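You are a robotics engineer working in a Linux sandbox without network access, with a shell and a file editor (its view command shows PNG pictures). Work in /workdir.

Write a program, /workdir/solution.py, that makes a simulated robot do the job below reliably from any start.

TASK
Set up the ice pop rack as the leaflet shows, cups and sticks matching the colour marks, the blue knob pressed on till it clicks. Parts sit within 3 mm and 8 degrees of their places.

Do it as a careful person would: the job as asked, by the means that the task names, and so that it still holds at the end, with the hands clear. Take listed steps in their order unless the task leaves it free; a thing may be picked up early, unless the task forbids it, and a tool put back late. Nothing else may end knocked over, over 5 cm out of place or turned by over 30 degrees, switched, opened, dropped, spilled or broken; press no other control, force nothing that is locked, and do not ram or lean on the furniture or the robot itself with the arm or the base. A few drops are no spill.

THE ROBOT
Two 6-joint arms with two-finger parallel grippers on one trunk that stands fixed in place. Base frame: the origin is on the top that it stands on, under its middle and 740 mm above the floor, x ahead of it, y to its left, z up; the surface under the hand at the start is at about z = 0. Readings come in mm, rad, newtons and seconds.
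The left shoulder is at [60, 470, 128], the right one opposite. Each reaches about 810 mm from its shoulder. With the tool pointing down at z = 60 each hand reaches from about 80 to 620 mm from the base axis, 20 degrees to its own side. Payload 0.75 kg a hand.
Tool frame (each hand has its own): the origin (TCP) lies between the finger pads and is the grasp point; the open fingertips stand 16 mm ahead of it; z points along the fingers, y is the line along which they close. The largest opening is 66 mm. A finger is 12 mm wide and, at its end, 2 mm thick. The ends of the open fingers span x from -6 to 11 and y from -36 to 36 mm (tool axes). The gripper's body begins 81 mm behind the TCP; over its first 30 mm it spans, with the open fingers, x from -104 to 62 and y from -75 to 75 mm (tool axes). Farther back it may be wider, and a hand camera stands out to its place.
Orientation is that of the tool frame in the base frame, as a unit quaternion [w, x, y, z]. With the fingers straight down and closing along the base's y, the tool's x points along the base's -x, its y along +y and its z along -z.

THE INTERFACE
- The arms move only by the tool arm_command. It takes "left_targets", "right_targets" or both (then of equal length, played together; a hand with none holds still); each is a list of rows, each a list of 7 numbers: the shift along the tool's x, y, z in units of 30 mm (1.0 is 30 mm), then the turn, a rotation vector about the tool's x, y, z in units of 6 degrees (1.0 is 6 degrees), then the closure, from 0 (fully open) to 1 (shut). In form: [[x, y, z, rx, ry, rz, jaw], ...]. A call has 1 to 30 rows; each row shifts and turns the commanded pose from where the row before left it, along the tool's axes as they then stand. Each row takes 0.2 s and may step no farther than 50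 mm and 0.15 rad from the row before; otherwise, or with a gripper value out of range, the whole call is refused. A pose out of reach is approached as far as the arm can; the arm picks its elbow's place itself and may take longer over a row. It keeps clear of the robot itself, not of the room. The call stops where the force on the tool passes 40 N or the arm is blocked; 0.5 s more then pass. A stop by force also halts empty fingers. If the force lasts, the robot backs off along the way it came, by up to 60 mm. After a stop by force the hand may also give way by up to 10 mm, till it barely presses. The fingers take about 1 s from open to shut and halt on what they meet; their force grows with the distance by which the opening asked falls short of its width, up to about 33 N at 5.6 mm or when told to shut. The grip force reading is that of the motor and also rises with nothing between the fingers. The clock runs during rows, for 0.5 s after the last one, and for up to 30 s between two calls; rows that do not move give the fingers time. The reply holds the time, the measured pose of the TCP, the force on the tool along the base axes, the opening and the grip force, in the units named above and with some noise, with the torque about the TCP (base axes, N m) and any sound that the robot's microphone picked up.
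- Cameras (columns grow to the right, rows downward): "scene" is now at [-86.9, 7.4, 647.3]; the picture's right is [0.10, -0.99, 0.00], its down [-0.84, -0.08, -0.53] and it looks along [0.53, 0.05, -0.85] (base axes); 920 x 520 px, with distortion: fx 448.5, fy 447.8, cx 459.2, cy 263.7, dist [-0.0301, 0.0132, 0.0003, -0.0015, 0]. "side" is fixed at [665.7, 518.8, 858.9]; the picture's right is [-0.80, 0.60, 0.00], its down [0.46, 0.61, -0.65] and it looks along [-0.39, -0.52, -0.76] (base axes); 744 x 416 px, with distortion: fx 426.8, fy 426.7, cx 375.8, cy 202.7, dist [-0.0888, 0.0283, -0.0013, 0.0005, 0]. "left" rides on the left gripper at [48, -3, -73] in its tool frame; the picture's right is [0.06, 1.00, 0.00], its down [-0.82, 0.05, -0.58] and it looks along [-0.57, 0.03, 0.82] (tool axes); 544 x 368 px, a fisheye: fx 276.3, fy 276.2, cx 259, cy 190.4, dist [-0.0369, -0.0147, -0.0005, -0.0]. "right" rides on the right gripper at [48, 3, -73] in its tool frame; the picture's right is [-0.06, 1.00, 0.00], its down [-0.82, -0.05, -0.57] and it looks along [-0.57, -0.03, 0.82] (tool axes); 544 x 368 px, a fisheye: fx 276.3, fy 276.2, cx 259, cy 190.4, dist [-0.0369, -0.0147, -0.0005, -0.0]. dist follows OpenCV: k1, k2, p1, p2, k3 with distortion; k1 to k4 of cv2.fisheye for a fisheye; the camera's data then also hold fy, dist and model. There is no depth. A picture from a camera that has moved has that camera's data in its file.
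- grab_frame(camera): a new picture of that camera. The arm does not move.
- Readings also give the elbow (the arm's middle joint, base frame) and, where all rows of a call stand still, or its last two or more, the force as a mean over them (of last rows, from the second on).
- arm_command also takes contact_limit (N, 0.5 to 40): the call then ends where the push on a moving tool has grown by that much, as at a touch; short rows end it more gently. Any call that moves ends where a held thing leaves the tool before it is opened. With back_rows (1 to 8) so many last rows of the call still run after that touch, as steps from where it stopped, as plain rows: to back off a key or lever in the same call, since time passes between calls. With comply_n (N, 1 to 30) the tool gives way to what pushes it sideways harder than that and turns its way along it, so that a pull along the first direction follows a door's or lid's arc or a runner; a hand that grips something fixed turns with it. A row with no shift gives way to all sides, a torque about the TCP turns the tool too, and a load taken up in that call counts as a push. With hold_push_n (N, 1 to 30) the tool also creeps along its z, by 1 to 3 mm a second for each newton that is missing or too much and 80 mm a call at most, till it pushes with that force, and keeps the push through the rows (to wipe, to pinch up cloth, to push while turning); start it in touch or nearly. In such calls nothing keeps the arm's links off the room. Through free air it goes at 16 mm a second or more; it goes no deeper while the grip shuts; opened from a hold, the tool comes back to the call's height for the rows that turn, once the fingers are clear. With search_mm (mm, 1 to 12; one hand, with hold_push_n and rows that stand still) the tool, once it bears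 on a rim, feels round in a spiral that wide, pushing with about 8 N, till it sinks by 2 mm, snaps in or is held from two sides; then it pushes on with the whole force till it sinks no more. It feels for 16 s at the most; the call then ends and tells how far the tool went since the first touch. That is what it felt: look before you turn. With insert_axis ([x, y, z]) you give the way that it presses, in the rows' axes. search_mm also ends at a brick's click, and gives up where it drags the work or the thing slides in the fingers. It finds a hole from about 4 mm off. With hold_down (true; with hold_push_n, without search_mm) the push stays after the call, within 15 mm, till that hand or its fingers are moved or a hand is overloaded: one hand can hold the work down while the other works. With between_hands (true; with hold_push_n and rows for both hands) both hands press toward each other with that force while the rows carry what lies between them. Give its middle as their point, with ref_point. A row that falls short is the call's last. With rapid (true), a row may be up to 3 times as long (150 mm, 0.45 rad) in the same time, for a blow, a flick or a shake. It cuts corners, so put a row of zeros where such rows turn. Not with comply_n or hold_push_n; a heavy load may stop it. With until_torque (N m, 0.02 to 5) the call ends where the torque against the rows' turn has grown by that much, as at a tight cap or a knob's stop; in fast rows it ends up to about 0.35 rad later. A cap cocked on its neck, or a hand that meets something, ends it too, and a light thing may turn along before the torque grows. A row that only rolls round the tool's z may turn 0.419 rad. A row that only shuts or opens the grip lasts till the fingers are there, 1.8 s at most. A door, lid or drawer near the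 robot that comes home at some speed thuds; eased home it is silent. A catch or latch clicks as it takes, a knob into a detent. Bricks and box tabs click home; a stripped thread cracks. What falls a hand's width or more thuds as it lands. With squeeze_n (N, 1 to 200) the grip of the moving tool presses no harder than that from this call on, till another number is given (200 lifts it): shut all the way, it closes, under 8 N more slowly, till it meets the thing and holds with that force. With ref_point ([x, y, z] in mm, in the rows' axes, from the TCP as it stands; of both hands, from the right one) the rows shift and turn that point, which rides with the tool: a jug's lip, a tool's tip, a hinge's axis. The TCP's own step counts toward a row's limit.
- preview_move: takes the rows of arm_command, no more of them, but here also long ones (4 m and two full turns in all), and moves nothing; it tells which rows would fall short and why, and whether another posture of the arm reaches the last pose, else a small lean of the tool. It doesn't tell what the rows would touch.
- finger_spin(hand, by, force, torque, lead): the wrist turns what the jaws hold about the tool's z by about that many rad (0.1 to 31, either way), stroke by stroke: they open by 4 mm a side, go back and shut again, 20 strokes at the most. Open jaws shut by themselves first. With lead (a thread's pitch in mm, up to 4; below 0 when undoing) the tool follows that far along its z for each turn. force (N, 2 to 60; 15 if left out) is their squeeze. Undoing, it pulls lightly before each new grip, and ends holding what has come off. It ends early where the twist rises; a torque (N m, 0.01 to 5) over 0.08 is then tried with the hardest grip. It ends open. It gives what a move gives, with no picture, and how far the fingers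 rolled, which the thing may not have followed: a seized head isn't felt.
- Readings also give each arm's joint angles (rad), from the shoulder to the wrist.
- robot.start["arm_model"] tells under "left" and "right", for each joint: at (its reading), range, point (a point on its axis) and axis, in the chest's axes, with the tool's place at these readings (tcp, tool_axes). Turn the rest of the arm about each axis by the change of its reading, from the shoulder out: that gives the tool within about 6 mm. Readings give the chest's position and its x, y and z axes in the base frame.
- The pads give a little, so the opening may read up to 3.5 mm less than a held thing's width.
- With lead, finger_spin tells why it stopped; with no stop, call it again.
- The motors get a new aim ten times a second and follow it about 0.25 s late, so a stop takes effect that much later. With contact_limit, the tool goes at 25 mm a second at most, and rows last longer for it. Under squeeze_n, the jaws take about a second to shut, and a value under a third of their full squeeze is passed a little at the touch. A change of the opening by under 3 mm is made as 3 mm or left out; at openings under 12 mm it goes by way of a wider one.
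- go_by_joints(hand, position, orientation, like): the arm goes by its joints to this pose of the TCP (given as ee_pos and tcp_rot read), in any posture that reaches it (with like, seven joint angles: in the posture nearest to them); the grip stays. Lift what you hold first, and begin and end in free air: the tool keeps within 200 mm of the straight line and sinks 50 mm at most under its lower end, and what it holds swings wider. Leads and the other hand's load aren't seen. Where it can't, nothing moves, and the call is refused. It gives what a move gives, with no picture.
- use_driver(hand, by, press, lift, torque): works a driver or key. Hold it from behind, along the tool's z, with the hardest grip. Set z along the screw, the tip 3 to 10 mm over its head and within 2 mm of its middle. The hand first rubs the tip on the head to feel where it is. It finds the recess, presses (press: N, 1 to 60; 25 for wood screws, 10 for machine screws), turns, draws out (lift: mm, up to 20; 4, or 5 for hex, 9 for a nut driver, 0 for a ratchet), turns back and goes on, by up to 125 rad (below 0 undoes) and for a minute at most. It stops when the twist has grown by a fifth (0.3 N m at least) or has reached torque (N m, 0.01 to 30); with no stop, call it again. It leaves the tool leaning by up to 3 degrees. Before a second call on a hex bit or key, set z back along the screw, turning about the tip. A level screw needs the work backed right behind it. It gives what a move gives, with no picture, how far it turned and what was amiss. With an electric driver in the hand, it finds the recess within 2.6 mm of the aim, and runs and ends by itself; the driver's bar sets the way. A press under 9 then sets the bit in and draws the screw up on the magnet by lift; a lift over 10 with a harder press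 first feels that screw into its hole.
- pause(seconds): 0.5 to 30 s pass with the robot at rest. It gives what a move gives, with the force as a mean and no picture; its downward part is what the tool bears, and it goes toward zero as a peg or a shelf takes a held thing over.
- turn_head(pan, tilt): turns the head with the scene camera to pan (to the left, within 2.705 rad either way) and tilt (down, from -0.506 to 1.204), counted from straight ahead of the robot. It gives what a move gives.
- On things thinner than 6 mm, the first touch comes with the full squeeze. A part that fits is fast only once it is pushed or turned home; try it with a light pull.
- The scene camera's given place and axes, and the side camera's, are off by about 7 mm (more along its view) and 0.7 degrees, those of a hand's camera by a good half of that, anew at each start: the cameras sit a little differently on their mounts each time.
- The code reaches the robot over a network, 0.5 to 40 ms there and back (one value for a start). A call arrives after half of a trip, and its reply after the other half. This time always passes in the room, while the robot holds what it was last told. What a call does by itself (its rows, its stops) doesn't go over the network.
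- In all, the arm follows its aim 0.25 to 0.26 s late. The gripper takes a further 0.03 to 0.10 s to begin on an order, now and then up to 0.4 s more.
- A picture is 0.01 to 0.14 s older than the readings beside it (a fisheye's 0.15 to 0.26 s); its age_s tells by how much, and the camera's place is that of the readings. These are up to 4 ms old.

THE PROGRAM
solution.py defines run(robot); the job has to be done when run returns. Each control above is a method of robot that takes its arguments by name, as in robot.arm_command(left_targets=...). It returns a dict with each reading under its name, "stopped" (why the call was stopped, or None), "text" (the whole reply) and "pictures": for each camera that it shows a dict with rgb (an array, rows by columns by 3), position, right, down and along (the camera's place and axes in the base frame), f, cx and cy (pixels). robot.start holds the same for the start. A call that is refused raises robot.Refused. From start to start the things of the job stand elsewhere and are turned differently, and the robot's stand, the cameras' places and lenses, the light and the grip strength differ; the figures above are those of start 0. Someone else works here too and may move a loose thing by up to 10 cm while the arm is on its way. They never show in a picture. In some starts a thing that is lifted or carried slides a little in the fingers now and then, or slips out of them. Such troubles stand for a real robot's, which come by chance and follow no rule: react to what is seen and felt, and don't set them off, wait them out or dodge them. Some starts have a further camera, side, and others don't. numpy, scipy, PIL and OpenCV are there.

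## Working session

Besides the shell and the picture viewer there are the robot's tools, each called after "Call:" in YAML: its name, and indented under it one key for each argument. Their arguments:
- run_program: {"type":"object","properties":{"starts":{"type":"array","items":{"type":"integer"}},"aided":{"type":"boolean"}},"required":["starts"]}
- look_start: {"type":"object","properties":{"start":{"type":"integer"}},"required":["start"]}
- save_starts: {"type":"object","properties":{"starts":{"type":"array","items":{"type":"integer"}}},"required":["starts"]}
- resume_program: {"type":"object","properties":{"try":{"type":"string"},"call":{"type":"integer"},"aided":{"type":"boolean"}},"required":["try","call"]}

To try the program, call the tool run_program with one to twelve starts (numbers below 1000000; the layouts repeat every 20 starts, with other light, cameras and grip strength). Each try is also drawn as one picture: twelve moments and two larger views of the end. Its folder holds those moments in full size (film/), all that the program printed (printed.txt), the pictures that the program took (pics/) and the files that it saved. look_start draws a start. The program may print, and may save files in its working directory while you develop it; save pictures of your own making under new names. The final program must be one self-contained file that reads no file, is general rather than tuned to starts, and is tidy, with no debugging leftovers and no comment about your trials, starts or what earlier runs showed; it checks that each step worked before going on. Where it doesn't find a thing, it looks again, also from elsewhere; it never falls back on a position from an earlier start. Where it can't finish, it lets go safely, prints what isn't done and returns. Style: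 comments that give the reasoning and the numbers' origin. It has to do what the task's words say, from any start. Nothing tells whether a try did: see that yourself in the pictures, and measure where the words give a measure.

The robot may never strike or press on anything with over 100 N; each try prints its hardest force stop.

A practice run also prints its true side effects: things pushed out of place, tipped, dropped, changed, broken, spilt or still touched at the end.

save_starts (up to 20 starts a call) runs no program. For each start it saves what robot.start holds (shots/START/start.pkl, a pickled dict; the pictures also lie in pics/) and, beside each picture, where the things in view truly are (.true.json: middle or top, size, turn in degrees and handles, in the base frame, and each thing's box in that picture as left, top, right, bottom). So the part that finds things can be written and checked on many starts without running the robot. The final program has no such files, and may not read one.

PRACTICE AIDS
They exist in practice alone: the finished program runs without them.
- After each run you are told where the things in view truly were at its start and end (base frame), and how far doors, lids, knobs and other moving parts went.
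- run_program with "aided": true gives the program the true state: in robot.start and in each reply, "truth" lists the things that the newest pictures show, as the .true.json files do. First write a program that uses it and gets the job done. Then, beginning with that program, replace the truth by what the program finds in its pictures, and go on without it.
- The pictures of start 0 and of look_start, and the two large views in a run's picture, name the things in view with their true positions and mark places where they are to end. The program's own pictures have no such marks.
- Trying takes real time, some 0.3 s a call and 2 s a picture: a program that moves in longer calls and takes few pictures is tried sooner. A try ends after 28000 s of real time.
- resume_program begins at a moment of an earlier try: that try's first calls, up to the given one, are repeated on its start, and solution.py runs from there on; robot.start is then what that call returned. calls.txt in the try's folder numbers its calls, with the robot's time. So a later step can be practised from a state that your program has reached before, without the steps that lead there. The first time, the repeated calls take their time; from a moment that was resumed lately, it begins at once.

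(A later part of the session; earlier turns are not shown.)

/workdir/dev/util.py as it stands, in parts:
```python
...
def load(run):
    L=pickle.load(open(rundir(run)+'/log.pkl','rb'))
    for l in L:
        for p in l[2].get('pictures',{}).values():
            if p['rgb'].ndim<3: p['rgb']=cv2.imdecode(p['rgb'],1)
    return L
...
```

```bash
cd /workdir; cat src/00_head* src/10_geo* src/50_world*; cat dev/build.py dev/ed.py dev/x_lay.py dev/t_trouble.py
```

```text
"""Set up the ice pop rack."""
import collections
import contextlib
import functools
import itertools

import cv2
import numpy as np
from numpy.linalg import norm
from scipy.optimize import least_squares
from scipy.spatial import ConvexHull
from scipy.spatial.transform import Rotation

# ---------------------------------------------------------------- geometry
# Poses are 4 x 4 matrices, lengths mm, angles rad.

DEG = np.pi / 180
UP = np.array([0.0, 0.0, 1.0])


def rot_x(a):
    c, s = np.cos(a), np.sin(a)
    return np.array([[1, 0, 0], [0, c, -s], [0, s, c]])


def rot_y(a):
    c, s = np.cos(a), np.sin(a)
    return np.array([[c, 0, s], [0, 1, 0], [-s, 0, c]])


def rot_z(a):
    c, s = np.cos(a), np.sin(a)
    return np.array([[c, -s, 0], [s, c, 0], [0, 0, 1]])


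def pose(p=(0, 0, 0), R=None):
    T = np.eye(4)
    T[:3, 3] = p
    if R is not None:
        T[:3, :3] = R
    return T


def inv(T):
    return pose(-T[:3, :3].T @ T[:3, 3], T[:3, :3].T)


def apply(T, points):
    return np.asarray(points, float) @ T[:3, :3].T + T[:3, 3]


def shifted(T, by):
    return pose(T[:3, 3] + by, T[:3, :3])


def nudge(d):
    """The pose of a shift d[:3] with a rotation vector d[3:]."""
    return pose(d[:3], cv2.Rodrigues(np.array(d[3:6], float))[0])


def as_nudge(T):
    return np.r_[T[:3, 3], Rotation.from_matrix(T[:3, :3]).as_rotvec()]


def gap(A, B):
    """Distance and angle between two poses."""
    d = as_nudge(inv(A) @ B)
    return norm(d[:3]), norm(d[3:])


def between(A, B, share):
    return A @ nudge(share * as_nudge(inv(A) @ B))


def unit(v):
    v = np.asarray(v, float)
    return v / np.maximum(norm(v, axis=-1, keepdims=True), 1e-12)


def wrap(a, period=2 * np.pi):
    return (a + period / 2) % period - period / 2


def heading(v):
    return np.arctan2(v[1], v[0])


def tilt(T):
    return np.arccos(np.clip(T[2, 2], -1, 1))


# ---------------------------------------------------------------- what stands where

class Unfinished(Exception):
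    """The job cannot be carried on."""


class Thing:
    def __init__(self, kind, colour, T=None):
        self.kind, self.colour = kind, colour
        self.T = T            # None while it is not known, or in a hand
        self.held = False
        self.home = None      # its seat, once it has been seen to sit there

    def __str__(self):
        return f"the {self.colour} {self.kind.name}" if self.colour in POP_COLOURS else f"the {self.kind.name}"

    @property
    def middle(self):
        return apply(self.T, self.kind.hull.middle)

    @property
    def body(self):
        return self.kind.hull, self.T


# A guess is `likely` if it is a socket's pose, or one in which the thing was last seen.
Guess = collections.namedtuple("Guess", "kind T rarity likely")


def is_near(view, kind, T, pixel):
    return norm(view.pixels(T[:3, 3]) - pixel) < (kind.hull.radius + 12) * view.scale(T[:3, 3])


class World:
    def __init__(self):
        self.rack, self.leaflet = Thing(RACK, "pale"), Thing(LEAFLET, "pale")
        self.guide, self.battens, self.knob = Thing(GUIDE, "pale"), Thing(BATTENS, "wood"), Thing(KNOB, "blue")
        self.rests = [Thing(kind, "wood") for kind in 2 * (CUP_REST, STICK_REST)]
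        self.pops = [Thing(kind, colour) for kind in (CUP, STICK) for colour in 2 * POP_COLOURS]
        self.loose = self.rests + [self.guide] + self.pops + [self.knob]
        self.marks = []       # the colour of the mark at each of SLOTS
        self.setbacks = []    # poses of the tool at which the present step has failed
        self.table = None     # the table's edges, as rows of outward normal and offset

    def known(self, but=()):
        return [t for t in [self.rack, self.leaflet, self.battens] + self.loose if t.T is not None and t not in but]

    def bodies(self, but=()):
        return [t.body for t in self.known(but)]

    def inside_table(self, points):
        """How far within the table's edges points lie."""
        return -(np.asarray(points)[..., :2] @ self.table[:, :2].T + self.table[:, 2]).max(-1)

    def is_indoors(self, tool):
        """Whether a hand is well over the table from fingertips to wrist; walls stand at two of its edges."""
        return (self.inside_table(apply(tool, [(0, 0, -80), (0, 0, -HAND)])) > (110, 45)).all()

    def bad_luck(self, tool):
        """A cost that makes the next try come from another side, where glare or a bad angle spoilt the last."""
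        return sum(2.5 * np.exp(-(far / 40) ** 2 - (turn / (20 * DEG)) ** 2) for far, turn in (gap(tool, T) for T in self.setbacks))

    def sockets(self, kind, but=()):
        """The holders and poses in which a part of this kind could be standing, and none is known to."""
        found = [(holder, holder.T @ pose((0, y, z))) for holder in self.known(but) if tilt(holder.T) < 10 * DEG
                 for part, y, z in SOCKETS.get(holder.kind, ()) if part is kind]
        return [(holder, T) for holder, T in found
                if not any(t.kind is kind and norm(t.T[:3, 3] - T[:3, 3]) < 15 for t in self.known(but))]

    def settled(self, thing):
        """Where a thing has to be, given what bears it. A picture may put it some mm into that, which is more
        than the fingers have to spare."""
        for _, T in self.sockets(thing.kind, [thing]):
            if norm(T[:3, 3] - thing.T[:3, 3]) < 12 and tilt(thing.T) < 7 * DEG:
                return thing.kind.nearest(T, thing.T)
        bodies = [(thing.kind.hull, shifted(thing.T, lift * UP)) for lift in range(9)]
        bodies = [body for body in bodies if lowest([body]) > -0.5] or bodies[-1:]
        return next((body for body in bodies if clearance([body], self.bodies([thing]), 0) > -0.5), bodies[0])[1]

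    # ---- the fixed things, from a picture of the whole table

    def find_table(self, view):
        mask = cv2.morphologyEx(view.table.astype(np.uint8), cv2.MORPH_OPEN, np.ones((9, 9), np.uint8))
        _, labels, stats, _ = cv2.connectedComponentsWithStats(mask)
        v, u = np.nonzero((labels > 0) & (stats[labels, 4] > 1500) & (np.indices(mask.shape) % 4 == 0).all(0))
        self.table = ConvexHull(view.on_level(np.c_[u, v], 0)[:, :2]).equations

    def find_rack(self, view):
        """Look for a row of six colour marks, two of each colour, with grey between and around them."""
        pop = cv2.GaussianBlur(sum(view.paint(c) for c in POP_COLOURS), (0, 0), 1.5)
        marks = np.array([(-34.7, y, -7) for y in SLOTS])
        around = np.array([(-34.7, 0, -7), (-34.7, 135, -7), (-34.7, -135, -7), *(marks + (0, 0, -22))])
        places = np.array(list(itertools.product(range(120, 620, 5), range(-380, 380, 5), [DECK]))).reshape(100, -1, 3)
        tries = []
        for yaw in np.arange(-40, 41, 2.5) * DEG:
            on, off = ([sample(pop, view.pixels(places + p)) for p in ps @ rot_z(yaw).T] for ps in (marks, around))
            score = np.sum(on, 0) - np.sum(off, 0)
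            tries.append((score.max(), pose(places.reshape(-1, 3)[score.argmax()], rot_z(yaw))))
        for _, T in sorted(tries, key=lambda t: -t[0])[:5]:
            found = fit(lambda d: [sight(view, RACK.shape, varied(T, d, (0, 0, 0)), view.covers)],
                        [10, 10, 8, 0.012, 0.012, 0.04], (6, 4, 3))
            T = varied(T, found.x, (0, 0, 0))
            shares = np.array([sample(view.paint(c), view.pixels(apply(T, marks))[None])[0] for c in POP_COLOURS])
            colours = [POP_COLOURS[i] for i in shares.argmax(0)]
            if found.shares[0] > 0.5 and shares.max(0).min() > 0.3 and sorted(colours) == sorted(2 * POP_COLOURS):
                self.marks = colours
                self.rack.T = pose(view.on_level(view.pixels(T[:3, 3]), DECK)[0], rot_z(heading(T[:, 0])))
                return True
        return False

    def find_leaflet(self, view):
        """The leaflet is the big pale board behind the rack."""
        hidden = grown(view.silhouette(view.covers + [self.rack.body]), 2)
        pale = cv2.GaussianBlur(view.paint("pale"), (0, 0), 2)
        value = np.pad(((2 * pale - 1) * ~hidden).astype(np.float32)[1:-1, 1:-1], 1)
        face = np.array([(148 * h, y, 257 * h) for h in np.linspace(0.03, 0.97, 9) for y in np.linspace(-200, 200, 13)])
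        places = np.array(list(itertools.product(range(60, 460, 10), range(-300, 300, 10), [-DECK])))
        places = apply(self.rack.T, places)[:, None]
        tries = []
        for yaw in np.arange(-30, 31, 5) * DEG:
            score = sample(value, view.pixels(places + face @ rot_z(yaw).T)).sum(1)
            tries.append((score.max(), pose(places[score.argmax(), 0], rot_z(yaw))))
        fits = [(fit(lambda d: [sight(view, LEAFLET.shape, varied(T, d, (0, 0, 0)), view.covers, "pale")],
                     [20, 20, 2, 0.005, 0.01, 0.1], (16, 8, 4)), T) for _, T in sorted(tries, key=lambda t: -t[0])[:3]]
        found, T = max(fits, key=lambda f: f[0].shares[0])
        if found.shares[0] > 0.35:
            self.leaflet.T = varied(T, found.x, (0, 0, 0))
        return self.leaflet.T is not None

    # ---- the loose things, from any picture

    def free_pixels(self, view, colour, but=()):
        """Where a colour would be news: over the table, off the robot, and off the known things that have it.
        The floor's tiles are red too."""
        alike = [t.body for t in self.known(but) if t.colour == colour and t.kind is not BATTENS]
        alike += [(MARK.hull, self.rack.T @ pose((0, y, 0))) for y, c in zip(SLOTS, self.marks) if c == colour]
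        taken = view.silhouette(alike)
        if self.guide.home and colour in POP_COLOURS:
            # The guide hides the cups and marks under it, and a stick may stand in front of them.
            hiding = ~grown(view.silhouette([self.guide.body]) == 0, 3)
            taken[hiding] = view.silhouette([b for b in alike if b[1][2, 3] > self.guide.T[2, 3]])[hiding]
        over_table = cv2.resize((self.inside_table(view.ground) > 25).astype(np.uint8), (view.width, view.height))
        return (over_table > 0) & ~(grown(taken, 2) | view.robot)

    def covers(self, view, but=()):
        return view.covers + [(t.kind.shape if t.kind is GUIDE else t.kind.hull, t.T) for t in self.known(but)]

    def refine(self, view, kind, T, colour, but=(), loosely=False):
        """Fit a guessed pose to the edges. Unless `loosely`, the thing is held to that level and tilt."""
        if tilt(T) < 7 * DEG and not loosely:
            T = pose(T[:3, 3], rot_z(heading(T[:, 0])))
        middle, eye = apply(T, kind.hull.middle), view.T[:3, 3]
        sightline = unit(middle - eye)
        covers = [(s, C) for s, C in self.covers(view, but)
                  if norm(np.cross(apply(C, s.middle) - eye, sightline)) < s.radius + kind.hull.radius + 10]
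        # From as far as the head a thing's height can't be told from its distance.
        spread = [8, 8, 10, 0.25, 0.25, 0.25] if loosely else [8, 8, 2.5 if view.fisheye else 0.1, 0.01, 0.01, 0.2]
        reach = int(np.clip(6 * view.scale(middle), 4, 12))
        found = fit(lambda d: [sight(view, kind.shape, varied(T, d, kind.hull.middle), covers, colour)],
                    spread, (reach, (reach + 3) // 2, 3))
        return varied(T, found.x, kind.hull.middle), found.shares[0]

    def guesses(self, view, kind, pixel):
        """The ways in which a thing of this kind could be standing or lying so as to show at that pixel."""
        for _, T in self.sockets(kind):
            if is_near(view, kind, T, pixel):
                yield Guess(kind, T, 0, True)
        tops = [t for t in self.known() if tilt(t.T) < 10 * DEG and t.kind is not LEAFLET and len(kind.lies) > 1]
        grounds = [(0.0, None)] + [(t.T[2, 3], t) for t in tops] + [(14.0, None)] * (kind is GUIDE)
        for (R, rarity), (level, ground) in itertools.product(kind.lies, grounds):
            height = apply(kind.resting(R, (0, 0), level), kind.hull.middle)[2]
            point = view.on_level(pixel, height)[0]
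            xy, ahead = point[:2], (point - view.T[:3, 3]) @ view.rays(pixel)[0]
            if ground and (np.abs(apply(inv(ground.T), point)[:2]) > ground.kind.hull.half[:2] + 10).any():
                continue
            if ahead > 70 and self.inside_table(xy) > 0:
                span = 2 * np.pi / kind.spins if abs(R[2, 2]) > 0.999 else 2 * np.pi
                for yaw in np.arange(0, span - 0.01, (7.5 if kind.hull.radius > 100 else 15) * DEG if span > 1 else 1):
                    yield Guess(kind, kind.resting(rot_z(yaw) @ R, xy, level), rarity + bool(ground), False)

    def explain(self, view, colour, kinds, free, pixel, hints):
        """The kind and pose that best explain the colour round a pixel, or None."""
        guesses = [g for kind in kinds for g in self.guesses(view, kind, pixel)]
        guesses += [g for g in hints if g.kind in kinds and is_near(view, g.kind, g.T, pixel)]
        if not guesses:
            return None
        radius = max(g.kind.hull.radius * view.scale(g.T[:3, 3]) for g in guesses[::7])
        patch = Patch(view, colour, free, pixel, 1.5 * radius + 4, self.covers(view))
        slid = []
        for g in guesses:
            gain, T = patch.slide(g.kind.hull, g.T, 8 * view.scale(g.T[:3, 3]) if g.likely else 0.7 * radius)
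            slid.append((gain, g._replace(T=T)))
        shortlist, taken = [], collections.Counter()
        for _, g in sorted(slid, key=lambda s: -s[0]):
            group = g.kind, g.likely, round(g.T[2, 3]), round(g.T[2, 2], 2)
            taken[group] += 1
            if taken[group] <= 3 and (g.likely or clearance([(g.kind.hull, g.T)], self.bodies(), 0) > -9):
                shortlist.append(g)

        def best(some, count):
            return sorted(some, key=lambda g: -patch.match(g.kind.hull, g.T).gain * (1 - 0.04 * g.rarity))[:count]

        # Sliding misleads where most of a part is sunk in a holder, so the likely guesses get a try as they are.
        results = []
        for g in best(shortlist, 5) + best([g for g in guesses if g.likely], 2):
            T, share = self.refine(view, g.kind, g.T, colour, loosely=view.fisheye and g.rarity > 1 or 0.8 < g.T[2, 2] < 0.99)
            results.append((patch.match(g.kind.hull, T), share, g._replace(T=T)))
        most = max((m.shown * m.quality for m, _, _ in results), default=0) + 1
        results = [(m.gain / most + 0.7 * share - 0.04 * g.rarity, g) for m, share, g in results
                   if m.quality > min(0.6, 1.2 - share) and m.shown > max(25, 0.2 * m.whole) and share > 0.25]
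        return max(results, key=lambda r: r[0])[1] if results else None

    def search(self, view, colour, reach, hints):
        """Look for the missing things of one colour, no farther than `reach` from the camera."""
        tried = np.zeros((view.height, view.width), bool)
        for _ in range(16):
            missing = [t for t in self.loose if t.colour == colour and t.T is None and not t.held]
            if not missing:
                return
            free = self.free_pixels(view, colour)
            news = ((view.paint(colour) > 0.5) & free & ~tried).astype(np.uint8)
            count, labels, stats, centres = cv2.connectedComponentsWithStats(cv2.erode(news, np.ones((2, 2), np.uint8)))
            spots = [i for i in range(1, count) if stats[i, 4] > 15 and self.may_hold_a_thing(view, centres[i], reach)]
            if not spots:
                return
            spot = max(spots, key=lambda i: stats[i, 4])
            found = self.explain(view, colour, {t.kind: t for t in missing}, free, centres[spot], hints)
            if found:
                next(t for t in missing if t.kind is found.kind).T = found.T
            else:
                tried |= grown(labels == spot, 2)

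    def may_hold_a_thing(self, view, pixel, reach):
        """Whether a ray gets down to the parts' height over the table within reach, without meeting the leaflet first."""
        eye, back = view.T[:3, 3], inv(self.leaflet.T)
        points = eye + np.arange(40, min(reach, 1500), 20)[:, None] * view.rays(pixel)
        points = points[(points[:, 2] > 0) & (points[:, 2] < 110) & (self.inside_table(points) > 0)]
        return len(points) > 0 and not LEAFLET.hull.hides(apply(back, eye), apply(back, points)).all()

    def recheck(self, view, thing):
        """Follow a known thing by up to a centimetre; forget it where the picture shows that it is gone.
        Gives whether it was seen."""
        hull, scale, pixel = thing.kind.hull, view.scale(thing.middle), view.pixels(thing.middle)
        if not view.shows(pixel) or apply(inv(view.T), thing.middle)[2] < 20:
            return False
        patch = Patch(view, thing.colour, self.free_pixels(view, thing.colour, [thing]), pixel,
                      (hull.radius + 14) * scale + 4, self.covers(view, [thing]))
        before = patch.match(hull, thing.T)
        if before.shown < max(25, 0.3 * before.whole):
            return False
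        loosely = view.fisheye and 0.4 < thing.T[2, 2] < 0.995
        T, _ = max((self.refine(view, thing.kind, T, thing.colour, [thing], loosely)
                    for T in (thing.T, patch.slide(hull, thing.T, 10 * scale)[1])), key=lambda f: f[1])
        after = patch.match(hull, T)
        if max(before.quality, after.quality) < 0.55:
            thing.T = None
        elif after.quality > max(before.quality - 0.05, 0.55):
            thing.T = T
        return thing.T is not None

    def update(self, view, reach=np.inf, hints=()):
        """Bring the loose things within `reach` of the camera up to date."""
        for colour in ("wood", "pale") + POP_COLOURS + ("blue",):
            for thing in self.loose:
                if (thing.colour == colour and thing.T is not None and not thing.home
                        and norm(thing.middle - view.T[:3, 3]) < reach):
                    self.recheck(view, thing)
            self.search(view, colour, reach, hints)
        guide = self.guide.T
        if guide is not None and abs(guide[2, 3] - 22) < 6 and tilt(guide) < 5 * DEG:
            self.battens.T = pose((*guide[:2, 3], 14), rot_z(heading(guide[:, 0])))

    def seek(self, view, thing):
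        """Find a thing afresh from close by. Someone may have moved it, and from afar it may have been mistaken."""
        hint = Guess(thing.kind, thing.T, 0 if tilt(thing.T) < 7 * DEG else 1.5, True)
        thing.T = None
        self.update(view, 260, [hint])


# python dev/build.py [final] [RUN:CALL] [extra.py]
import glob,sys,pickle
s=''.join(open(f).read() for f in sorted(glob.glob('/workdir/src/*.py')))
if 'final' in sys.argv: s=''.join(l for l in s.splitlines(True) if not l.rstrip().endswith('#D'))
else:
    s+=open('/workdir/dev/hooks.py').read()
    for a in sys.argv[1:]:
        if ':' in a:
            from util import rundir;r,c=a.split(':');c=int(c);S=pickle.load(open(rundir(r)+'/states.pkl','rb'))
            if c not in S: sys.exit(f'states: {list(S)}')
            s+=f'\nRESUME={S[c]!r}\n'
        elif a.endswith('.py'): s+='\n'+open(a).read()
compile(s,'solution','exec');open('/workdir/solution.py','w').write(s);print(len(s.splitlines()),'lines')
def sub(p,*pairs):
    p='/workdir/src/'+p+'.py';s=open(p).read()
    for a,b in pairs:
        assert s.count(a)==1,(p,a,s.count(a))
        s=s.replace(a,b)
    open(p,'w').write(s)
def span(p,a,b,new):
    p='/workdir/src/'+p+'.py';s=open(p).read()
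    assert s.count(a)==1,(a,s.count(a))
    i=s.index(a);j=s.index(b,i) if b else len(s)
    open(p,'w').write(s[:i]+new+s[j:])
_work_on = Job.work_on
_laid = set()
def work_on(job, seat):
    w = job.world
    if seat not in _laid and seat.kind is not GUIDE and (seat.kind is not CUP or seat.y in (108, 32, -70)):
        _laid.add(seat)
        rng = np.random.default_rng(len(_laid) + int(abs(w.rack.T[1, 3]) * 100))
        thing = next(t for t in w.loose if (t.kind, t.colour) == seat[:2] and not t.home and t.T is not None)
        start = Place(w, thing, w.settled(thing))
        places = [p for p in stopovers(w, thing, True) if p.holder is None and abs(p.T[2, 2]) < 0.35 and p.penalty < 2.3]
        carry = next((c for k in rng.permutation(len(places)) if (c := best_carry(job.arms, start, places[k]))), None)
        if carry:
            arm = carry.arm
            note("===== LAY", thing, carry.end[:3, 3], arm.hand, carry.grasp.width, round(carry.grasp.lean / DEG))
            job.handled, job.trail = thing, thing.middle
            job.travel(arm, joints_for(arm.hand, backed_off(carry.tool, STANDOFF)), carry.grasp.opening)
            with job.minding_slips(arm):
                if job.take(thing, carry):
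                    if not job.put(arm, carry.place, carry.end):
                        note("LAY FAILED")
                        job.put_aside(arm, [])
            if thing.T is not None and not thing.held:
                global openness
                real, bias = openness, rng.normal(0, 0.15, 2)
                openness = lambda w, t, p: (None, -np.abs(real(w, t, p)[0] - 25) - 0.15 * norm(p[:, :2] - w.rack.T[:2, 3], axis=1) + p[:, :2] @ bias)
                with contextlib.suppress(Unfinished):
                    job.drag(thing)
                openness = real
                w.setbacks = []
                note("===== now lost")
                thing.T = None
                job.survey()
            return
    _work_on(job, seat)
Job.work_on = work_on
# python t_trouble.py RUN... : the stages that did not go as planned
import sys,glob,re
for r in sys.argv[1:]:
  r,*s=r.split('/')
  for f in sorted(glob.glob(f'/workdir/runs/{int(r):03d}_start{s[0] if s else "*"}/notes.txt')):
    txt=open(f).read();st=re.split(r'(?m)^(?=.*=====)',txt);out=[];n=0;held=0
    for k,b in enumerate(st):
        L=[re.sub(r' +',' ',l) for l in b.strip().split('\n')]
        bad=[l for l in L if re.search(r"CHECK FAILED|SLIPPED|no way|hunt|stop |REFUSED|lost \['|FAILED",l)]
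        h=sum('held back' in l for l in L);held+=h
        if k and 'drag' not in L[0] and 'now lost' not in L[0]:
            n+=1
            if not any(' grip ' in l or 'SLIPPED' in l for l in L): bad+=['  NOT TAKEN: '+' | '.join(l.split('] ',1)[1] for l in L[1:] if re.search('seen off|at grasp|width|check',l))[-200:]]
        if 'drag' in L[0]:
            d=[l for l in L if 'dragged' in l]
            if not d or abs(float(d[0].split('[')[2].split()[2]))>4: bad+=d or ['  not dragged']
        if h>2: bad.append(f'  held back {h} times')
        if bad: out+=[L[0][:150].replace('===== ','')]+['     '+l[:230] for l in bad]
    last=txt.strip().split('\n')[-1]
    print('#',f.split('/')[3],n,'stages',held,'held back',last.split(']')[0]+']');[print('  ',o) for o in out]
```

```bash
cd /workdir; cat src/20_shapes* src/30_view* src/40_fit*; cat dev/hooks.py
```

```text
# ---------------------------------------------------------------- shapes

def box(x0, x1, y0, y1, z0, z1):
    return np.array(list(itertools.product((x0, x1), (y0, y1), (z0, z1))), float)


def taper(*levels):
    """Corners of stacked centred rectangles, each given as (z, size along x, size along y)."""
    return np.array([[i * a / 2, j * b / 2, z] for z, a, b in levels for i in (-1, 1) for j in (-1, 1)], float)


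def turned(*levels, at=(0, 0), sides=32):
    """Corners of a turned body, each level given as (z, radius)."""
    a = np.arange(sides) * 2 * np.pi / sides
    return np.vstack([np.c_[at[0] + r * np.cos(a), at[1] + r * np.sin(a), np.full(sides, z)] for z, r in levels])


def rounded(corners, radius):
    """Corners of the convex body that reaches `radius` beyond the given one on all sides."""
    ball = turned(*[(radius * np.sin(a), radius * np.cos(a)) for a in np.arange(-90, 91, 30) * DEG], sides=12)
    points = (corners[:, None] + ball).reshape(-1, 3).round(6)
    return points[ConvexHull(points).vertices]


def pierced_plate(width, length, z0, z1, holes):
    """Boxes that make up a plate with a row of holes, each given as (y, size along x, size along y)."""
    boxes, y0 = [], -length / 2
    for y, a, b in sorted(holes):
        boxes += [box(-width / 2, width / 2, y0, y - b / 2, z0, z1),
                  box(-width / 2, -a / 2, y - b / 2, y + b / 2, z0, z1),
                  box(a / 2, width / 2, y - b / 2, y + b / 2, z0, z1)]
        y0 = y + b / 2
    return boxes + [box(-width / 2, width / 2, y0, length / 2, z0, z1)]


class Shape:
    """A union of convex pieces, with points along its edges to be matched with pictures."""

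    def __init__(self, pieces, spacing=4.0):
        self.pieces = pieces
        self.corners = np.vstack(pieces)
        hulls = [ConvexHull(p) for p in pieces]
        planes = [np.unique(h.equations.round(5), axis=0) for h in hulls]
        self.planes = np.vstack(planes)
        self.first = np.cumsum([0] + [len(p) for p in planes[:-1]])
        self.middle = (self.corners.min(0) + self.corners.max(0)) / 2
        self.half = self.corners.max(0) - self.middle
        self.radius = norm(self.corners - self.middle, axis=1).max()
        rows = []
        for k, hull in enumerate(hulls):
            for f, neighbours in enumerate(hull.neighbors):
                for opposite, g in enumerate(neighbours):
                    n1, n2 = hull.equations[f, :3], hull.equations[g, :3]
                    if f < g and n1 @ n2 < 0.9999:
                        a, b = hull.points[np.delete(hull.simplices[f], opposite)]
                        count = max(1, round(norm(b - a) / spacing))
                        rows += [np.r_[a + (b - a) * (i + 0.5) / count, (b - a) / count, n1, n2, k]
                                 for i in range(count)]
        rows = np.array(rows)
        # An edge that touches another piece is only a seam of the model.
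        others = self.piece_distances(rows[:, :3])
        others[np.arange(len(rows)), rows[:, 12].astype(int)] = np.inf
        self.piece_probes = [np.vstack([p, rows[rows[:, 12] == k][::3, :3]]) for k, p in enumerate(pieces)]
        self.rows = rows
        self.keep(others.min(1) > 0.02)
        self.probes = np.vstack([self.corners, self.points])

    def keep(self, chosen):
        self.rows = self.rows[chosen]
        self.points, self.steps, self.face1, self.face2 = (self.rows[:, i:i + 3] for i in (0, 3, 6, 9))
        self.sharp = (self.face1 * self.face2).sum(1) < 0.5
        self.outward = self.face1 + self.face2

    def piece_distances(self, points):
        return np.maximum.reduceat(points @ self.planes[:, :3].T + self.planes[:, 3], self.first, axis=1)

    def distance(self, points):
        """A lower bound of each point's distance from the shape; negative inside."""
        return self.piece_distances(points).min(1)

    def ray_entry(self, eye, rays):
        """For each ray and piece, the multiple of the ray at which it enters; inf for a miss."""
        slope = rays @ self.planes[:, :3].T
        slope[np.abs(slope) < 1e-9] = 1e-9
        t = -(self.planes[:, :3] @ eye + self.planes[:, 3]) / slope
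        enter = np.maximum.reduceat(np.where(slope < 0, t, 0), self.first, axis=1)
        leave = np.minimum.reduceat(np.where(slope > 0, t, np.inf), self.first, axis=1)
        return np.where(enter < leave, enter, np.inf)

    def hides(self, eye, points):
        rays = points - eye
        return self.ray_entry(eye, rays).min(1) < 1 - 0.6 / norm(rays, axis=1)

    def edges_seen_from(self, eye):
        """Indices of the edge points that show from there, and which of them lie on an outline."""
        front1 = ((eye - self.points) * self.face1).sum(1) > 0
        front2 = ((eye - self.points) * self.face2).sum(1) > 0
        outline = front1 != front2
        index = np.flatnonzero(outline | (self.sharp & front1))
        index = index[~self.hides(eye, self.points[index] + 0.05 * self.outward[index])]
        return index, outline[index]


def lowest(bodies):
    return min(apply(T, shape.corners)[:, 2].min() for shape, T in bodies)


def clearance(bodies, others, enough=30.0):
    """The least distance between two lists of (shape, pose), up to `enough`; negative where they overlap.
    Convex pieces can only meet where an edge of one meets the other, so points along the edges tell."""
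    least = enough
    middles = np.array([B[:3, :3] @ b.middle + B[:3, 3] for b, B in others]).reshape(-1, 3)
    radii = np.array([b.radius for b, _ in others])
    for a, A in bodies:
        for k in np.flatnonzero(norm(middles - apply(A, a.middle), axis=1) < radii + a.radius + least):
            b, B = others[k]
            for one, two, T in ((a, b, inv(B) @ A), (b, a, inv(A) @ B)):
                points = apply(T, one.probes)
                points = points[(np.abs(points - two.middle) < two.half + max(least, 0)).all(1)]
                if len(points):
                    least = min(least, two.distance(points).min())
    return least


# ---------------------------------------------------------------- pictures

# Colours as log(red / green), log(blue / green), sampled from white-balanced pictures.
# Each runs from nearly grey, where it glints, to deep in the shade.
COLOURS = {"table": [(-0.47, -0.06), (-0.7, -0.05), (-0.36, -0.15)],
           "pale": [(-0.16, -0.04), (-0.06, -0.11)],
           "wood": [(0.05, -0.33), (0.14, -0.45), (0.25, -0.52)],
           "red": [(0.2, -0.07), (0.45, -0.08), (0.7, -0.3), (0.9, -0.13), (1.6, -0.15)],
           "yellow": [(-0.12, -0.66), (0.03, -0.8), (0.1, -1.3), (0.15, -2.2)],
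           "green": [(-0.48, -0.38), (-0.62, -0.48), (-0.9, -0.73), (-1.3, -1.0), (-0.5, -0.9), (-0.6, -1.4)],
           "blue": [(-0.38, 0.26), (-0.5, 0.35), (-0.9, 0.7)]}
POP_COLOURS = ("red", "yellow", "green")


def colour_tables():
    """Each colour's share of a pixel, on a grid of the two logarithms from -2.56 to 2.56 in steps of 0.04."""
    grid = np.stack(np.meshgrid(*2 * [np.arange(-64, 64) * 0.04], indexing="ij"), -1)
    near = np.array([np.exp(-norm(grid[:, :, None] - samples, axis=-1).min(-1) / 0.05) for samples in COLOURS.values()])
    return dict(zip(COLOURS, (near / near.sum(0)).astype(np.float32)))


COLOUR_TABLES = colour_tables()


class View:
    """One picture, its lens, and the pose of its camera (x right, y down, z ahead).
    `covers` lists the robot's own bodies, which may hide things."""

    def __init__(self, picture, covers=()):
        self.picture, self.covers = picture, list(covers)
        self.rgb = np.ascontiguousarray(picture["rgb"])
        self.height, self.width = self.rgb.shape[:2]
        self.focal = np.array([picture["f"], picture.get("fy", picture["f"])], float)
        self.centre = np.array([picture["cx"], picture["cy"]], float)
        self.dist = np.array(picture.get("dist", np.zeros(5)), float)
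        self.fisheye = picture.get("model") == "fisheye"
        axes = np.column_stack([picture[k] for k in ("right", "down", "along")])
        self.T = pose(picture["position"], Rotation.from_matrix(axes).as_matrix())
        self.tone = cv2.GaussianBlur(self.rgb.astype(np.float32), (0, 0), 0.6)
        v, u = np.indices((self.height, self.width))
        # A fisheye's picture is black from 285 pixels off its centre on.
        self.clear = np.hypot(u - self.centre[0], v - self.centre[1]) < (278 if self.fisheye else np.inf)
        # The blue-green table fills much of each picture and serves as the white balance.
        r, g, b = cv2.split(self.tone + 2)
        cast = [1.15, 1, 0.92]
        for _ in range(2):
            red, blue = r / g / cast[0], b / g / cast[2]
            self.table = (red < 0.75) & (red > 0.45) & (blue > 0.85) & (blue < 1.2) & (g > 40)
            if self.table.mean() > 0.03:
                cast = [np.median((r / g)[self.table]) / 0.62, 1, np.median((b / g)[self.table]) / 0.95]
        balanced = self.tone / np.float32(cast)
        balanced[(np.minimum(r, g) > 235) & (b < 0.8 * g)] = (250, 240, 80)   # yellow that is burnt out
        logs = np.log(balanced + 6)
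        self.hue = tuple(np.clip((logs[..., c] - logs[..., 1]) / 0.04 + 64.5, 0, 127).astype(np.uint8) for c in (0, 2))
        self.paints = {}

    def robot(self):
        return grown(self.silhouette(self.covers), 1)

    def ground(self):
        """For every fourth pixel, the point at the table's level that it looks at."""
        pixels = np.stack(np.meshgrid(np.arange(1.5, self.width, 4), np.arange(1.5, self.height, 4)), -1)
        return self.on_level(pixels, 0).reshape(*pixels.shape[:2], 3)

    def paint(self, colour):
        """How much each pixel has of a colour, from 0 to 1."""
        if colour not in self.paints:
            light = np.clip(self.tone.max(2) / 35 - 1.3, 0, 1)   # the robot is grey too, but dark
            share = 1 - light if colour == "dark" else COLOUR_TABLES[colour][self.hue]
            self.paints[colour] = share * self.clear * (light if colour == "pale" else 1)
        return self.paints[colour]

    def lens(self, points):
        """Pixels of points in the camera's frame."""
        x, y, z = np.moveaxis(points, -1, 0)
        k = self.dist
        if self.fisheye:
            r = np.hypot(x, y) + 1e-9
            a = np.minimum(np.arctan2(r, z), 1.5)
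            s = a * a
            scale = a * (1 + s * (k[0] + s * (k[1] + s * (k[2] + s * k[3])))) / r
            flat = [x * scale, y * scale]
        else:
            x, y = x / np.maximum(z, 1e-3), y / np.maximum(z, 1e-3)
            s = np.minimum(x * x + y * y, 4)
            scale = 1 + s * (k[0] + s * (k[1] + s * k[4]))
            flat = [x * scale + 2 * k[2] * x * y + k[3] * (s + 2 * x * x),
                    y * scale + 2 * k[3] * x * y + k[2] * (s + 2 * y * y)]
        return np.stack(flat, -1) * self.focal + self.centre

    def pixels(self, points):
        return self.lens(apply(inv(self.T), points))

    def rays(self, pixels):
        """Unit directions in the base frame."""
        flat = (np.asarray(pixels, float).reshape(-1, 2) - self.centre) / self.focal
        k = self.dist
        if self.fisheye:
            r = a = norm(flat, axis=1) + 1e-9
            for _ in range(8):
                s = a * a
                a = r / (1 + s * (k[0] + s * (k[1] + s * (k[2] + s * k[3]))))
            own = np.c_[flat * (np.sin(a) / r)[:, None], np.cos(a)]
        else:
            own = unit(np.c_[cv2.undistortPoints(flat[:, None], np.eye(3), k)[:, 0], np.ones(len(flat))])
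        return own @ self.T[:3, :3].T

    def on_level(self, pixels, z):
        rays = self.rays(pixels)
        return self.T[:3, 3] + rays * ((z - self.T[2, 3]) / np.minimum(rays[:, 2:], -1e-3))

    def scale(self, point):
        """Pixels to a mm at a point."""
        own = apply(inv(self.T), point)
        return self.focal[0] / max(norm(own) if self.fisheye else own[2], 20)

    def silhouette(self, bodies):
        """A mask of the pixels that a list of (shape, pose) takes up."""
        mask = np.zeros((self.height, self.width), np.uint8)
        for shape, T in bodies:
            for points in shape.piece_probes:
                own = apply(inv(self.T) @ T, points)
                own = own[own[:, 2] > 0.3 * norm(own, axis=1)]
                if len(own) > 2:
                    cv2.fillConvexPoly(mask, cv2.convexHull((self.lens(own) * 4).astype(np.int32)), 1, shift=2)
        return mask

    def shows(self, pixels, margin=2):
        u, v = np.moveaxis(pixels, -1, 0)
        inside = (u > margin) & (v > margin) & (u < self.width - 1 - margin) & (v < self.height - 1 - margin)
        return inside & self.clear[v.round().astype(int) * inside, u.round().astype(int) * inside]


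def grown(mask, pixels):
    return cv2.dilate(mask.astype(np.uint8), np.ones((2 * pixels + 1,) * 2, np.uint8)) > 0


def sample(image, pixels):
    """Bilinear values of an image at an (n, m, 2) array of pixels."""
    pixels = pixels.astype(np.float32)
    return cv2.remap(image, pixels[..., 0], pixels[..., 1], cv2.INTER_LINEAR, borderMode=cv2.BORDER_REPLICATE)


# ---------------------------------------------------------------- fitting shapes to pictures

# A shape as a picture should show it: `seen` and the poses in `covers` are in the camera's frame.
Sight = collections.namedtuple("Sight", "view shape seen covers colour")


def sight(view, shape, T, covers=(), colour=None, camera=None):
    """A sight from poses in the base frame. The covers stay put in the picture if another camera pose is tried."""
    back = inv(view.T)
    return Sight(view, shape, (back if camera is None else inv(camera)) @ T, [(s, back @ C) for s, C in covers], colour)


class Edges:
    """The edge points of a shape that a picture should show, and the picture's edges within `reach` pixels of each."""

    def __init__(self, sight, reach):
        view, shape, seen, covers, colour = sight
        index, outline = shape.edges_seen_from(inv(seen)[:3, 3])
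        there = apply(seen, shape.points[index])
        keep = view.shows(view.lens(there), 4) & (there[:, 2] > 5)
        for other, T in covers:
            if keep.any():
                keep[keep] = ~other.hides(inv(T)[:3, 3], apply(inv(T), there[keep]))
        index, outline, there = index[keep], outline[keep], there[keep]
        self.view, self.points, self.outline = view, shape.points[index], outline
        self.start = view.lens(there)
        run = view.lens(there + shape.steps[index] @ seen[:3, :3].T) - self.start
        outward = view.lens(there + 0.1 * shape.outward[index] @ seen[:3, :3].T) - self.start
        along = unit(run)
        self.normal = along[:, ::-1] * [1, -1]
        self.normal *= np.where((self.normal * outward).sum(1) < 0, -1, 1)[:, None]
        # An edge's error is alike over a dozen pixels, so that many make one measurement.
        self.worth = np.minimum(norm(run, axis=1) / 12, 1)
        steps = np.arange(-reach - 2, reach + 2.1, 0.5)
        self.peak = self.offset = np.zeros((0, len(steps) - 8))
        if not len(index):
            return
        lines = self.start[:, None] + steps[:, None] * self.normal[:, None]
        profile = sum(sample(view.tone, lines + s * along[:, None]) for s in (-1.5, 0, 1.5)) / 3
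        strength = norm(profile[:, 4:-2] - profile[:, 2:-4], axis=2)
        before, here, after = strength[:, :-2], strength[:, 1:-1], strength[:, 2:]
        is_peak = (here >= before) & (here > after) & view.shows(lines[:, 4:-4])
        self.offset = steps[4:-4] + is_peak * 0.25 * (after - before) / np.maximum(2 * here - before - after, 1e-6)
        # Grain and texture give slopes of 1 to 4 grey levels a pixel, the more the brighter it is.
        faint = 2.5 + 0.025 * norm(profile[:, 4:-4], axis=2)
        self.peak = is_peak * here ** 2 / (here ** 2 + faint ** 2)
        if shape is GUIDE_HOLES:
            # Far holes are two pixels wide. That it gets darker into a hole keeps its two rims apart.
            self.peak *= (profile[:, 5:-3] - profile[:, 3:-5]).sum(2) < 0
        elif colour:
            # An outline lies where the colour ends. Colours wash out at grazing angles, so the rest still counts a little.
            share = sample(view.paint(colour), lines)
            inside, outside = share[:, :-8], share[:, 8:]
            self.peak *= 0.25 + 0.75 * np.where(outline[:, None], inside * (1 - 0.6 * outside), np.maximum(inside, outside))

    def moved(self, seen):
        return ((self.view.lens(apply(seen, self.points)) - self.start) * self.normal).sum(1)

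    def choose(self, seen, spread):
        """For each point the likeliest picture edge, and how well it agrees (0 to 1)."""
        miss = self.offset - self.moved(seen)[:, None]
        belief = self.peak * np.exp(-0.5 * (miss / spread) ** 2)
        best = np.arange(len(miss)), belief.argmax(1)
        return self.offset[best], belief[best]

    def share(self, seen):
        return self.choose(seen, 1.0)[1] @ self.worth / (self.worth.sum() + 0.5)


Fit = collections.namedtuple("Fit", "x spread shares")


def fit(sights, spread, reaches=(8, 3), start=None):
    """Adjust numbers x till the edges of sights(x) lie on the pictures' edges. x is held to zero with the
    covariance or standard deviations `spread`. Gives x, its covariance and each sight's share of found edges."""
    spread = np.array(spread, float)
    prior = np.linalg.inv(spread) if spread.ndim == 2 else np.diag(spread ** -2.0)
    x = np.zeros(len(prior)) if start is None else np.array(start, float)
    for reach in reaches:
        sets = [Edges(s, reach) for s in sights(x)]

        def moved(x):
            return np.concatenate([e.moved(s.seen) for e, s in zip(sets, sights(x))])

        J = np.column_stack([moved(x + d) / 1e-4 for d in 1e-4 * np.eye(len(x))])
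        worth = np.concatenate([e.worth for e in sets]) / 0.5 ** 2   # an edge is good to half a pixel
        for blur in np.geomspace(reach / 2, max(reach / 6, 0.8), 5):
            goal, belief = (np.concatenate(c) for c in zip(*[e.choose(s.seen, blur) for e, s in zip(sets, sights(x))]))
            weighted = J.T * worth * belief
            information = weighted @ J + prior
            x += np.linalg.solve(information, weighted @ (goal - moved(x)) - prior @ x)
    return Fit(x, np.linalg.inv(information), [e.share(s.seen) for e, s in zip(sets, sights(x))])


def search_and_fit(sights, spread, draws=2500, tries=4):
    """Like fit, for a start that may be far off: draw x by chance, and fit the draws that meet most edges."""
    spread = np.array(spread, float)
    rng = np.random.default_rng(0)
    xs = rng.multivariate_normal(np.zeros(len(spread)), spread if spread.ndim == 2 else np.diag(spread ** 2), draws)
    xs *= rng.uniform(0.3, 1.3, (draws, 1))
    score, zero = np.zeros(draws), np.zeros(len(spread))
    nearby = [sights(d) for d in 1e-4 * np.eye(len(spread))]
    for k, s in enumerate(sights(zero)):
        e = Edges(s, 1)
        some = rng.permutation(len(e.points))[:150]
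        if len(some):
            there = apply(s.seen, e.points[some])
            J = np.array([apply(other[k].seen, e.points[some]) - there for other in nearby]) / 1e-4
            pixels = s.view.lens(there + np.tensordot(xs, J, 1))
            soft = cv2.GaussianBlur(s.view.tone, (0, 0), 1.5)
            slope = norm(sample(soft, pixels + e.normal[some]) - sample(soft, pixels - e.normal[some]), axis=2)
            met = slope / (slope + 8)
            if s.colour:
                met *= 0.3 + sample(s.view.paint(s.colour), pixels - 3 * e.normal[some])
            score += met @ e.worth[some] * len(e.points) / len(some)
    starts = [zero, *xs[np.argsort(-score)[:tries]]]
    return max((fit(sights, spread, (10, 5, 3), x) for x in starts), key=lambda f: sum(f.shares))


def varied(T, d, about):
    """T shifted by d[:3] and turned by d[3:] round its own point `about`, both in the axes that T is given in."""
    centre = apply(T, about)
    return pose(centre) @ nudge(d) @ pose(-centre) @ T


# How a shape meets a colour. In pixels: `whole` is its area, `shown` the part that is not hidden, and `gain` the
# colour that it takes in less what it lacks or leaves just outside. `quality` (up to 1) leaves out the blurred border.
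Match = collections.namedtuple("Match", "whole shown gain quality")


class Patch:
    """A square of a picture on a grid of up to 81 x 81 rays: where a colour shows, and how far off the known
    things are. Pixels that are not `free` belong to another thing of that colour and tell nothing."""

    def __init__(self, view, colour, free, centre, half, covers):
        self.view, self.eye = view, view.T[:3, 3]
        self.step = max(1.0, half / 40)
        self.size = 2 * int(half / self.step) + 1
        self.corner = centre - self.step * (self.size // 2)
        pixels = self.corner + self.step * np.stack(np.meshgrid(*2 * [np.arange(self.size)]), -1)
        self.counts = view.shows(pixels) & (sample(free.astype(np.float32), pixels) > 0.5)
        self.paint = sample(view.paint(colour), pixels) * self.counts
        self.rays = view.rays(pixels)
        self.depth = np.full((self.size, self.size), np.inf)
        for shape, T in covers:
            self.depth = np.minimum(self.depth, self.depths(shape, T))

    def depths(self, shape, T):
        to_middle = apply(T, shape.middle) - self.eye
        near = norm(np.cross(self.rays, to_middle), axis=1) < shape.radius
        depths = np.full(len(self.rays), np.inf)
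        if near.any():
            depths[near] = shape.ray_entry(apply(inv(T), self.eye), self.rays[near] @ T[:3, :3]).min(1)
        return depths.reshape(self.size, self.size)

    def match(self, shape, T):
        depths = self.depths(shape, T)
        shown = (depths < self.depth + 2) & self.counts
        whole = np.isfinite(depths)
        gain = (2 * self.paint[shown] - 1).sum() - self.paint[grown(shown, 2) & ~whole].sum()
        core = shown & ~grown(~whole | (depths > self.depth + 2), 1)
        rim = grown(shown, 3) & ~grown(whole, 1) & self.counts
        quality = self.paint[core].sum() / (core.sum() + 1) - self.paint[rim].sum() / (rim.sum() + 1)
        return Match(*self.step ** 2 * np.array([whole.sum(), shown.sum(), gain]), quality)

    def slide(self, shape, T, reach):
        """Shift the shape on its level, by up to `reach` pixels, to where its outline takes in most colour.
        Gives the gain in pixels and the pose."""
        middle = apply(T, shape.middle)
        corners = ((self.view.pixels(apply(T, shape.corners)) - self.corner) / self.step * 4).astype(np.int32)
        outline = np.zeros((self.size, self.size), np.float32)
        for piece in np.split(corners, np.cumsum([len(p) for p in shape.pieces[:-1]])):
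            cv2.fillConvexPoly(outline, cv2.convexHull(piece), 1, shift=2)
        value = self.paint - (1 - self.paint) * self.counts * (self.depth > norm(middle - self.eye))
        n = max(1, int(reach / self.step))
        gain = cv2.matchTemplate(np.pad(value.astype(np.float32), n), outline, cv2.TM_CCORR)
        by = np.array(cv2.minMaxLoc(gain)[3]) - n
        there = self.view.on_level(self.view.pixels(middle) + by * self.step, middle[2])[0]
        return gain.max() * self.step ** 2, shifted(T, there - middle)




# ---------------------------------------------------------------- development only
import pickle as _pickle, time as _time, traceback as _tb, os as _os
np.set_printoptions(suppress=True, linewidth=200, precision=2)
_D = {"n": 0, "t": 0, "log": [], "pic": 0, "t0": _time.time(), "truth": None, "dir": "."}


def note(*a):
    if _D["dir"] == "." and "f" not in _D:
        _D["f"] = open("notes.txt", "w")
    print(f"[{_D['n']} {_D['t']:.0f}s]", *[f"{x:.2f}" if isinstance(x, float) else x for x in a], flush=True, file=_D.get("f"))


def show(name, sights):
    if not sights or _D["dir"] is None:
        return
    v = sights[0].view
    k = 2 if v.fisheye else 1.5
    im = cv2.resize(v.rgb, None, fx=k, fy=k, interpolation=cv2.INTER_CUBIC)
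    for s in sights:
        e = Edges(s, 3)
        if len(e.points):
            for p, b in zip(e.start, e.choose(s.seen, 1.0)[1]):
                cv2.circle(im, tuple(int(round(x)) for x in ((p + .5) * k - .5) * 8), 7, (255, 0, 255) if b < .3 else (0, 0, 255), -1, cv2.LINE_AA, 3)
    cv2.imwrite(f"{_D['dir']}/v{_D['n']:04d}_{name}.jpg", (im[::-1, ::-1] if v.fisheye else im)[..., ::-1], [1, 80])


def show_world(name, w, v, thing=None):
    ts = [t for t in w.known() if t.kind is not BATTENS and (not v.fisheye or norm(t.middle - v.T[:3, 3]) < 400)]
    show(name, [sight(v, t.kind.shape, t.T, w.covers(v, [t])) for t in ts])
    lost = [str(t) for t in w.loose if t.T is None and not t.held]
    if thing is not None and thing.T is not None:
        tr = [t for t in _D["truth"] or [] if t["name"].endswith(thing.kind.name)]
        tr = min(tr, key=lambda t: norm(thing.middle - t["centre"]), default=None)
        note(name, thing.middle, f"tilt {tilt(thing.T) / DEG:.0f}", *(["true off", thing.middle - tr["centre"], tr["tilt"]] if tr else []), *(["lost", lost] if lost else []))
    else:
        note(name, "lost", lost)


class _Spy:
    def __init__(s, robot):
        s._r, s.start, s.Refused = robot, robot.start, robot.Refused
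        s._add("start", {}, robot.start)

    def _add(s, n, k, r):
        d = {a: b for a, b in r.items() if a != "pictures"}
        d["pictures"] = {c: dict(p, rgb=cv2.imencode(".png", p["rgb"])[1]) for c, p in r.get("pictures", {}).items()}
        _D["log"].append((n, k, d, None))
        _D["t"] = r.get("time_s", _D["t"])
        if "truth" in r and n == "grab_frame":
            _D["truth"] = r["truth"]["things"] if isinstance(r["truth"], dict) else r["truth"]
        extra = [l for l in r.get("text", "").split("\n") if "sound" in l or "hear" in l or "microphone" in l]
        if extra:
            note("SOUND", extra)

    def __getattr__(s, n):
        def f(**k):
            _D["n"] += 1
            try:
                r = getattr(s._r, n)(**k)
            except s.Refused as e:
                note("REFUSED", n, e)
                _D["log"].append((n, k, {"refused": str(e)}, None))
                raise
            s._add(n, k, r)
            return r
        return f


def dev_begin(robot):
    return _Spy(robot)


def dev_end(job):
    note("real", _time.time() - _D["t0"], "cpu", _time.process_time(), "pictures", sum(l[0] == "grab_frame" for l in _D["log"]))
    if _D["dir"] == ".":
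        _pickle.dump(_D["log"], open("log.pkl", "wb"))


def dev_state(job):
    w = job.world
    seats = job.seats()
    return dict(arms=[(a.offsets, a.mount, a.lag.weights, a.lag.spread, a.aim, a.adrift, a.jaw) for a in job.arms],
                things=[(t.T, seats.index(t.home) if t.home else None) for t in [w.rack, w.leaflet, w.battens] + w.loose],
                marks=w.marks, table=w.table, head=job.head_error)


def dev_dump(job):
    _D.setdefault("states", {})[_D["n"]] = _pickle.dumps(dev_state(job))
    if _D["dir"] == ".":
        _pickle.dump(_D["states"], open("states.pkl", "wb"))


def dev_resume(job):
    if "RESUME" not in globals():
        return False
    s, w = _pickle.loads(RESUME), job.world
    w.marks, w.table, job.head_error = s["marks"], s["table"], s["head"]
    for a, v in zip(job.arms, s["arms"]):
        a.offsets, a.mount, a.lag.weights, a.lag.spread, a.aim, a.adrift, a.jaw = v
    for t, (T, h) in zip([w.rack, w.leaflet, w.battens] + w.loose, s["things"]):
        t.T, t.home = T, None if h is None else job.seats()[h]
    if "EXPERIMENT" in globals():
        EXPERIMENT(job)
    return True
```

```bash
cd /workdir; ls runs | tr '\n' ' '; grep -c "out of reach" runs/*/calls.txt | grep -v ":0" ; cat > dev/t_oor.py <<'E'
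import glob,pickle,sys,collections
for f in sorted(glob.glob('/workdir/runs/0*/log.pkl')):
    if int(f.split('/')[3][:3])<14: continue
    L=pickle.load(open(f,'rb'))
    c=collections.Counter()
    for i,(n,k,r,_) in enumerate(L):
        t=r.get('text','').split('time_s')[0].strip()
        if n in('arm_command','go_by_joints') and t: c[t[:170]]+=1
    print(f.split('/')[3],len(L))
    for t,m in c.items(): print('    ',m,repr(t))
E
dev/py t_oor.py | head -120
```

```text
002_start0 003_start1 004_start15 005_start1 006_start1 007_start1 008_start1 009_start1 010_start1 011_start1 011_start15 012_start15 013_start0 013_start13 013_start16 013_start3 013_start4 013_start5 013_start6 013_start7 014_start10 014_start11 014_start12 014_start14 014_start16 014_start17 014_start18 014_start19 014_start2 014_start3 014_start8 014_start9 015_start16 016_start20 016_start21 016_start23 016_start24 016_start26 016_start29 016_start30 016_start32 016_start33 016_start35 016_start37 016_start38 017_start21 018_start15 018_start17 018_start4 018_start8 014_start10 255
014_start11 519
014_start12 236
014_start14 548
014_start16 720
014_start17 209
014_start18 651
014_start19 629
014_start2 666
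014_start3 706
014_start8 529
014_start9 557
015_start16 359
016_start20 499
016_start21 507
016_start23 569
016_start24 513
016_start26 475
016_start29 447
016_start30 574
016_start32 465
016_start33 506
016_start35 559
016_start37 532
016_start38 631
017_start21 617
018_start15 130
018_start17 1254
018_start4 954
018_start8 1019
```

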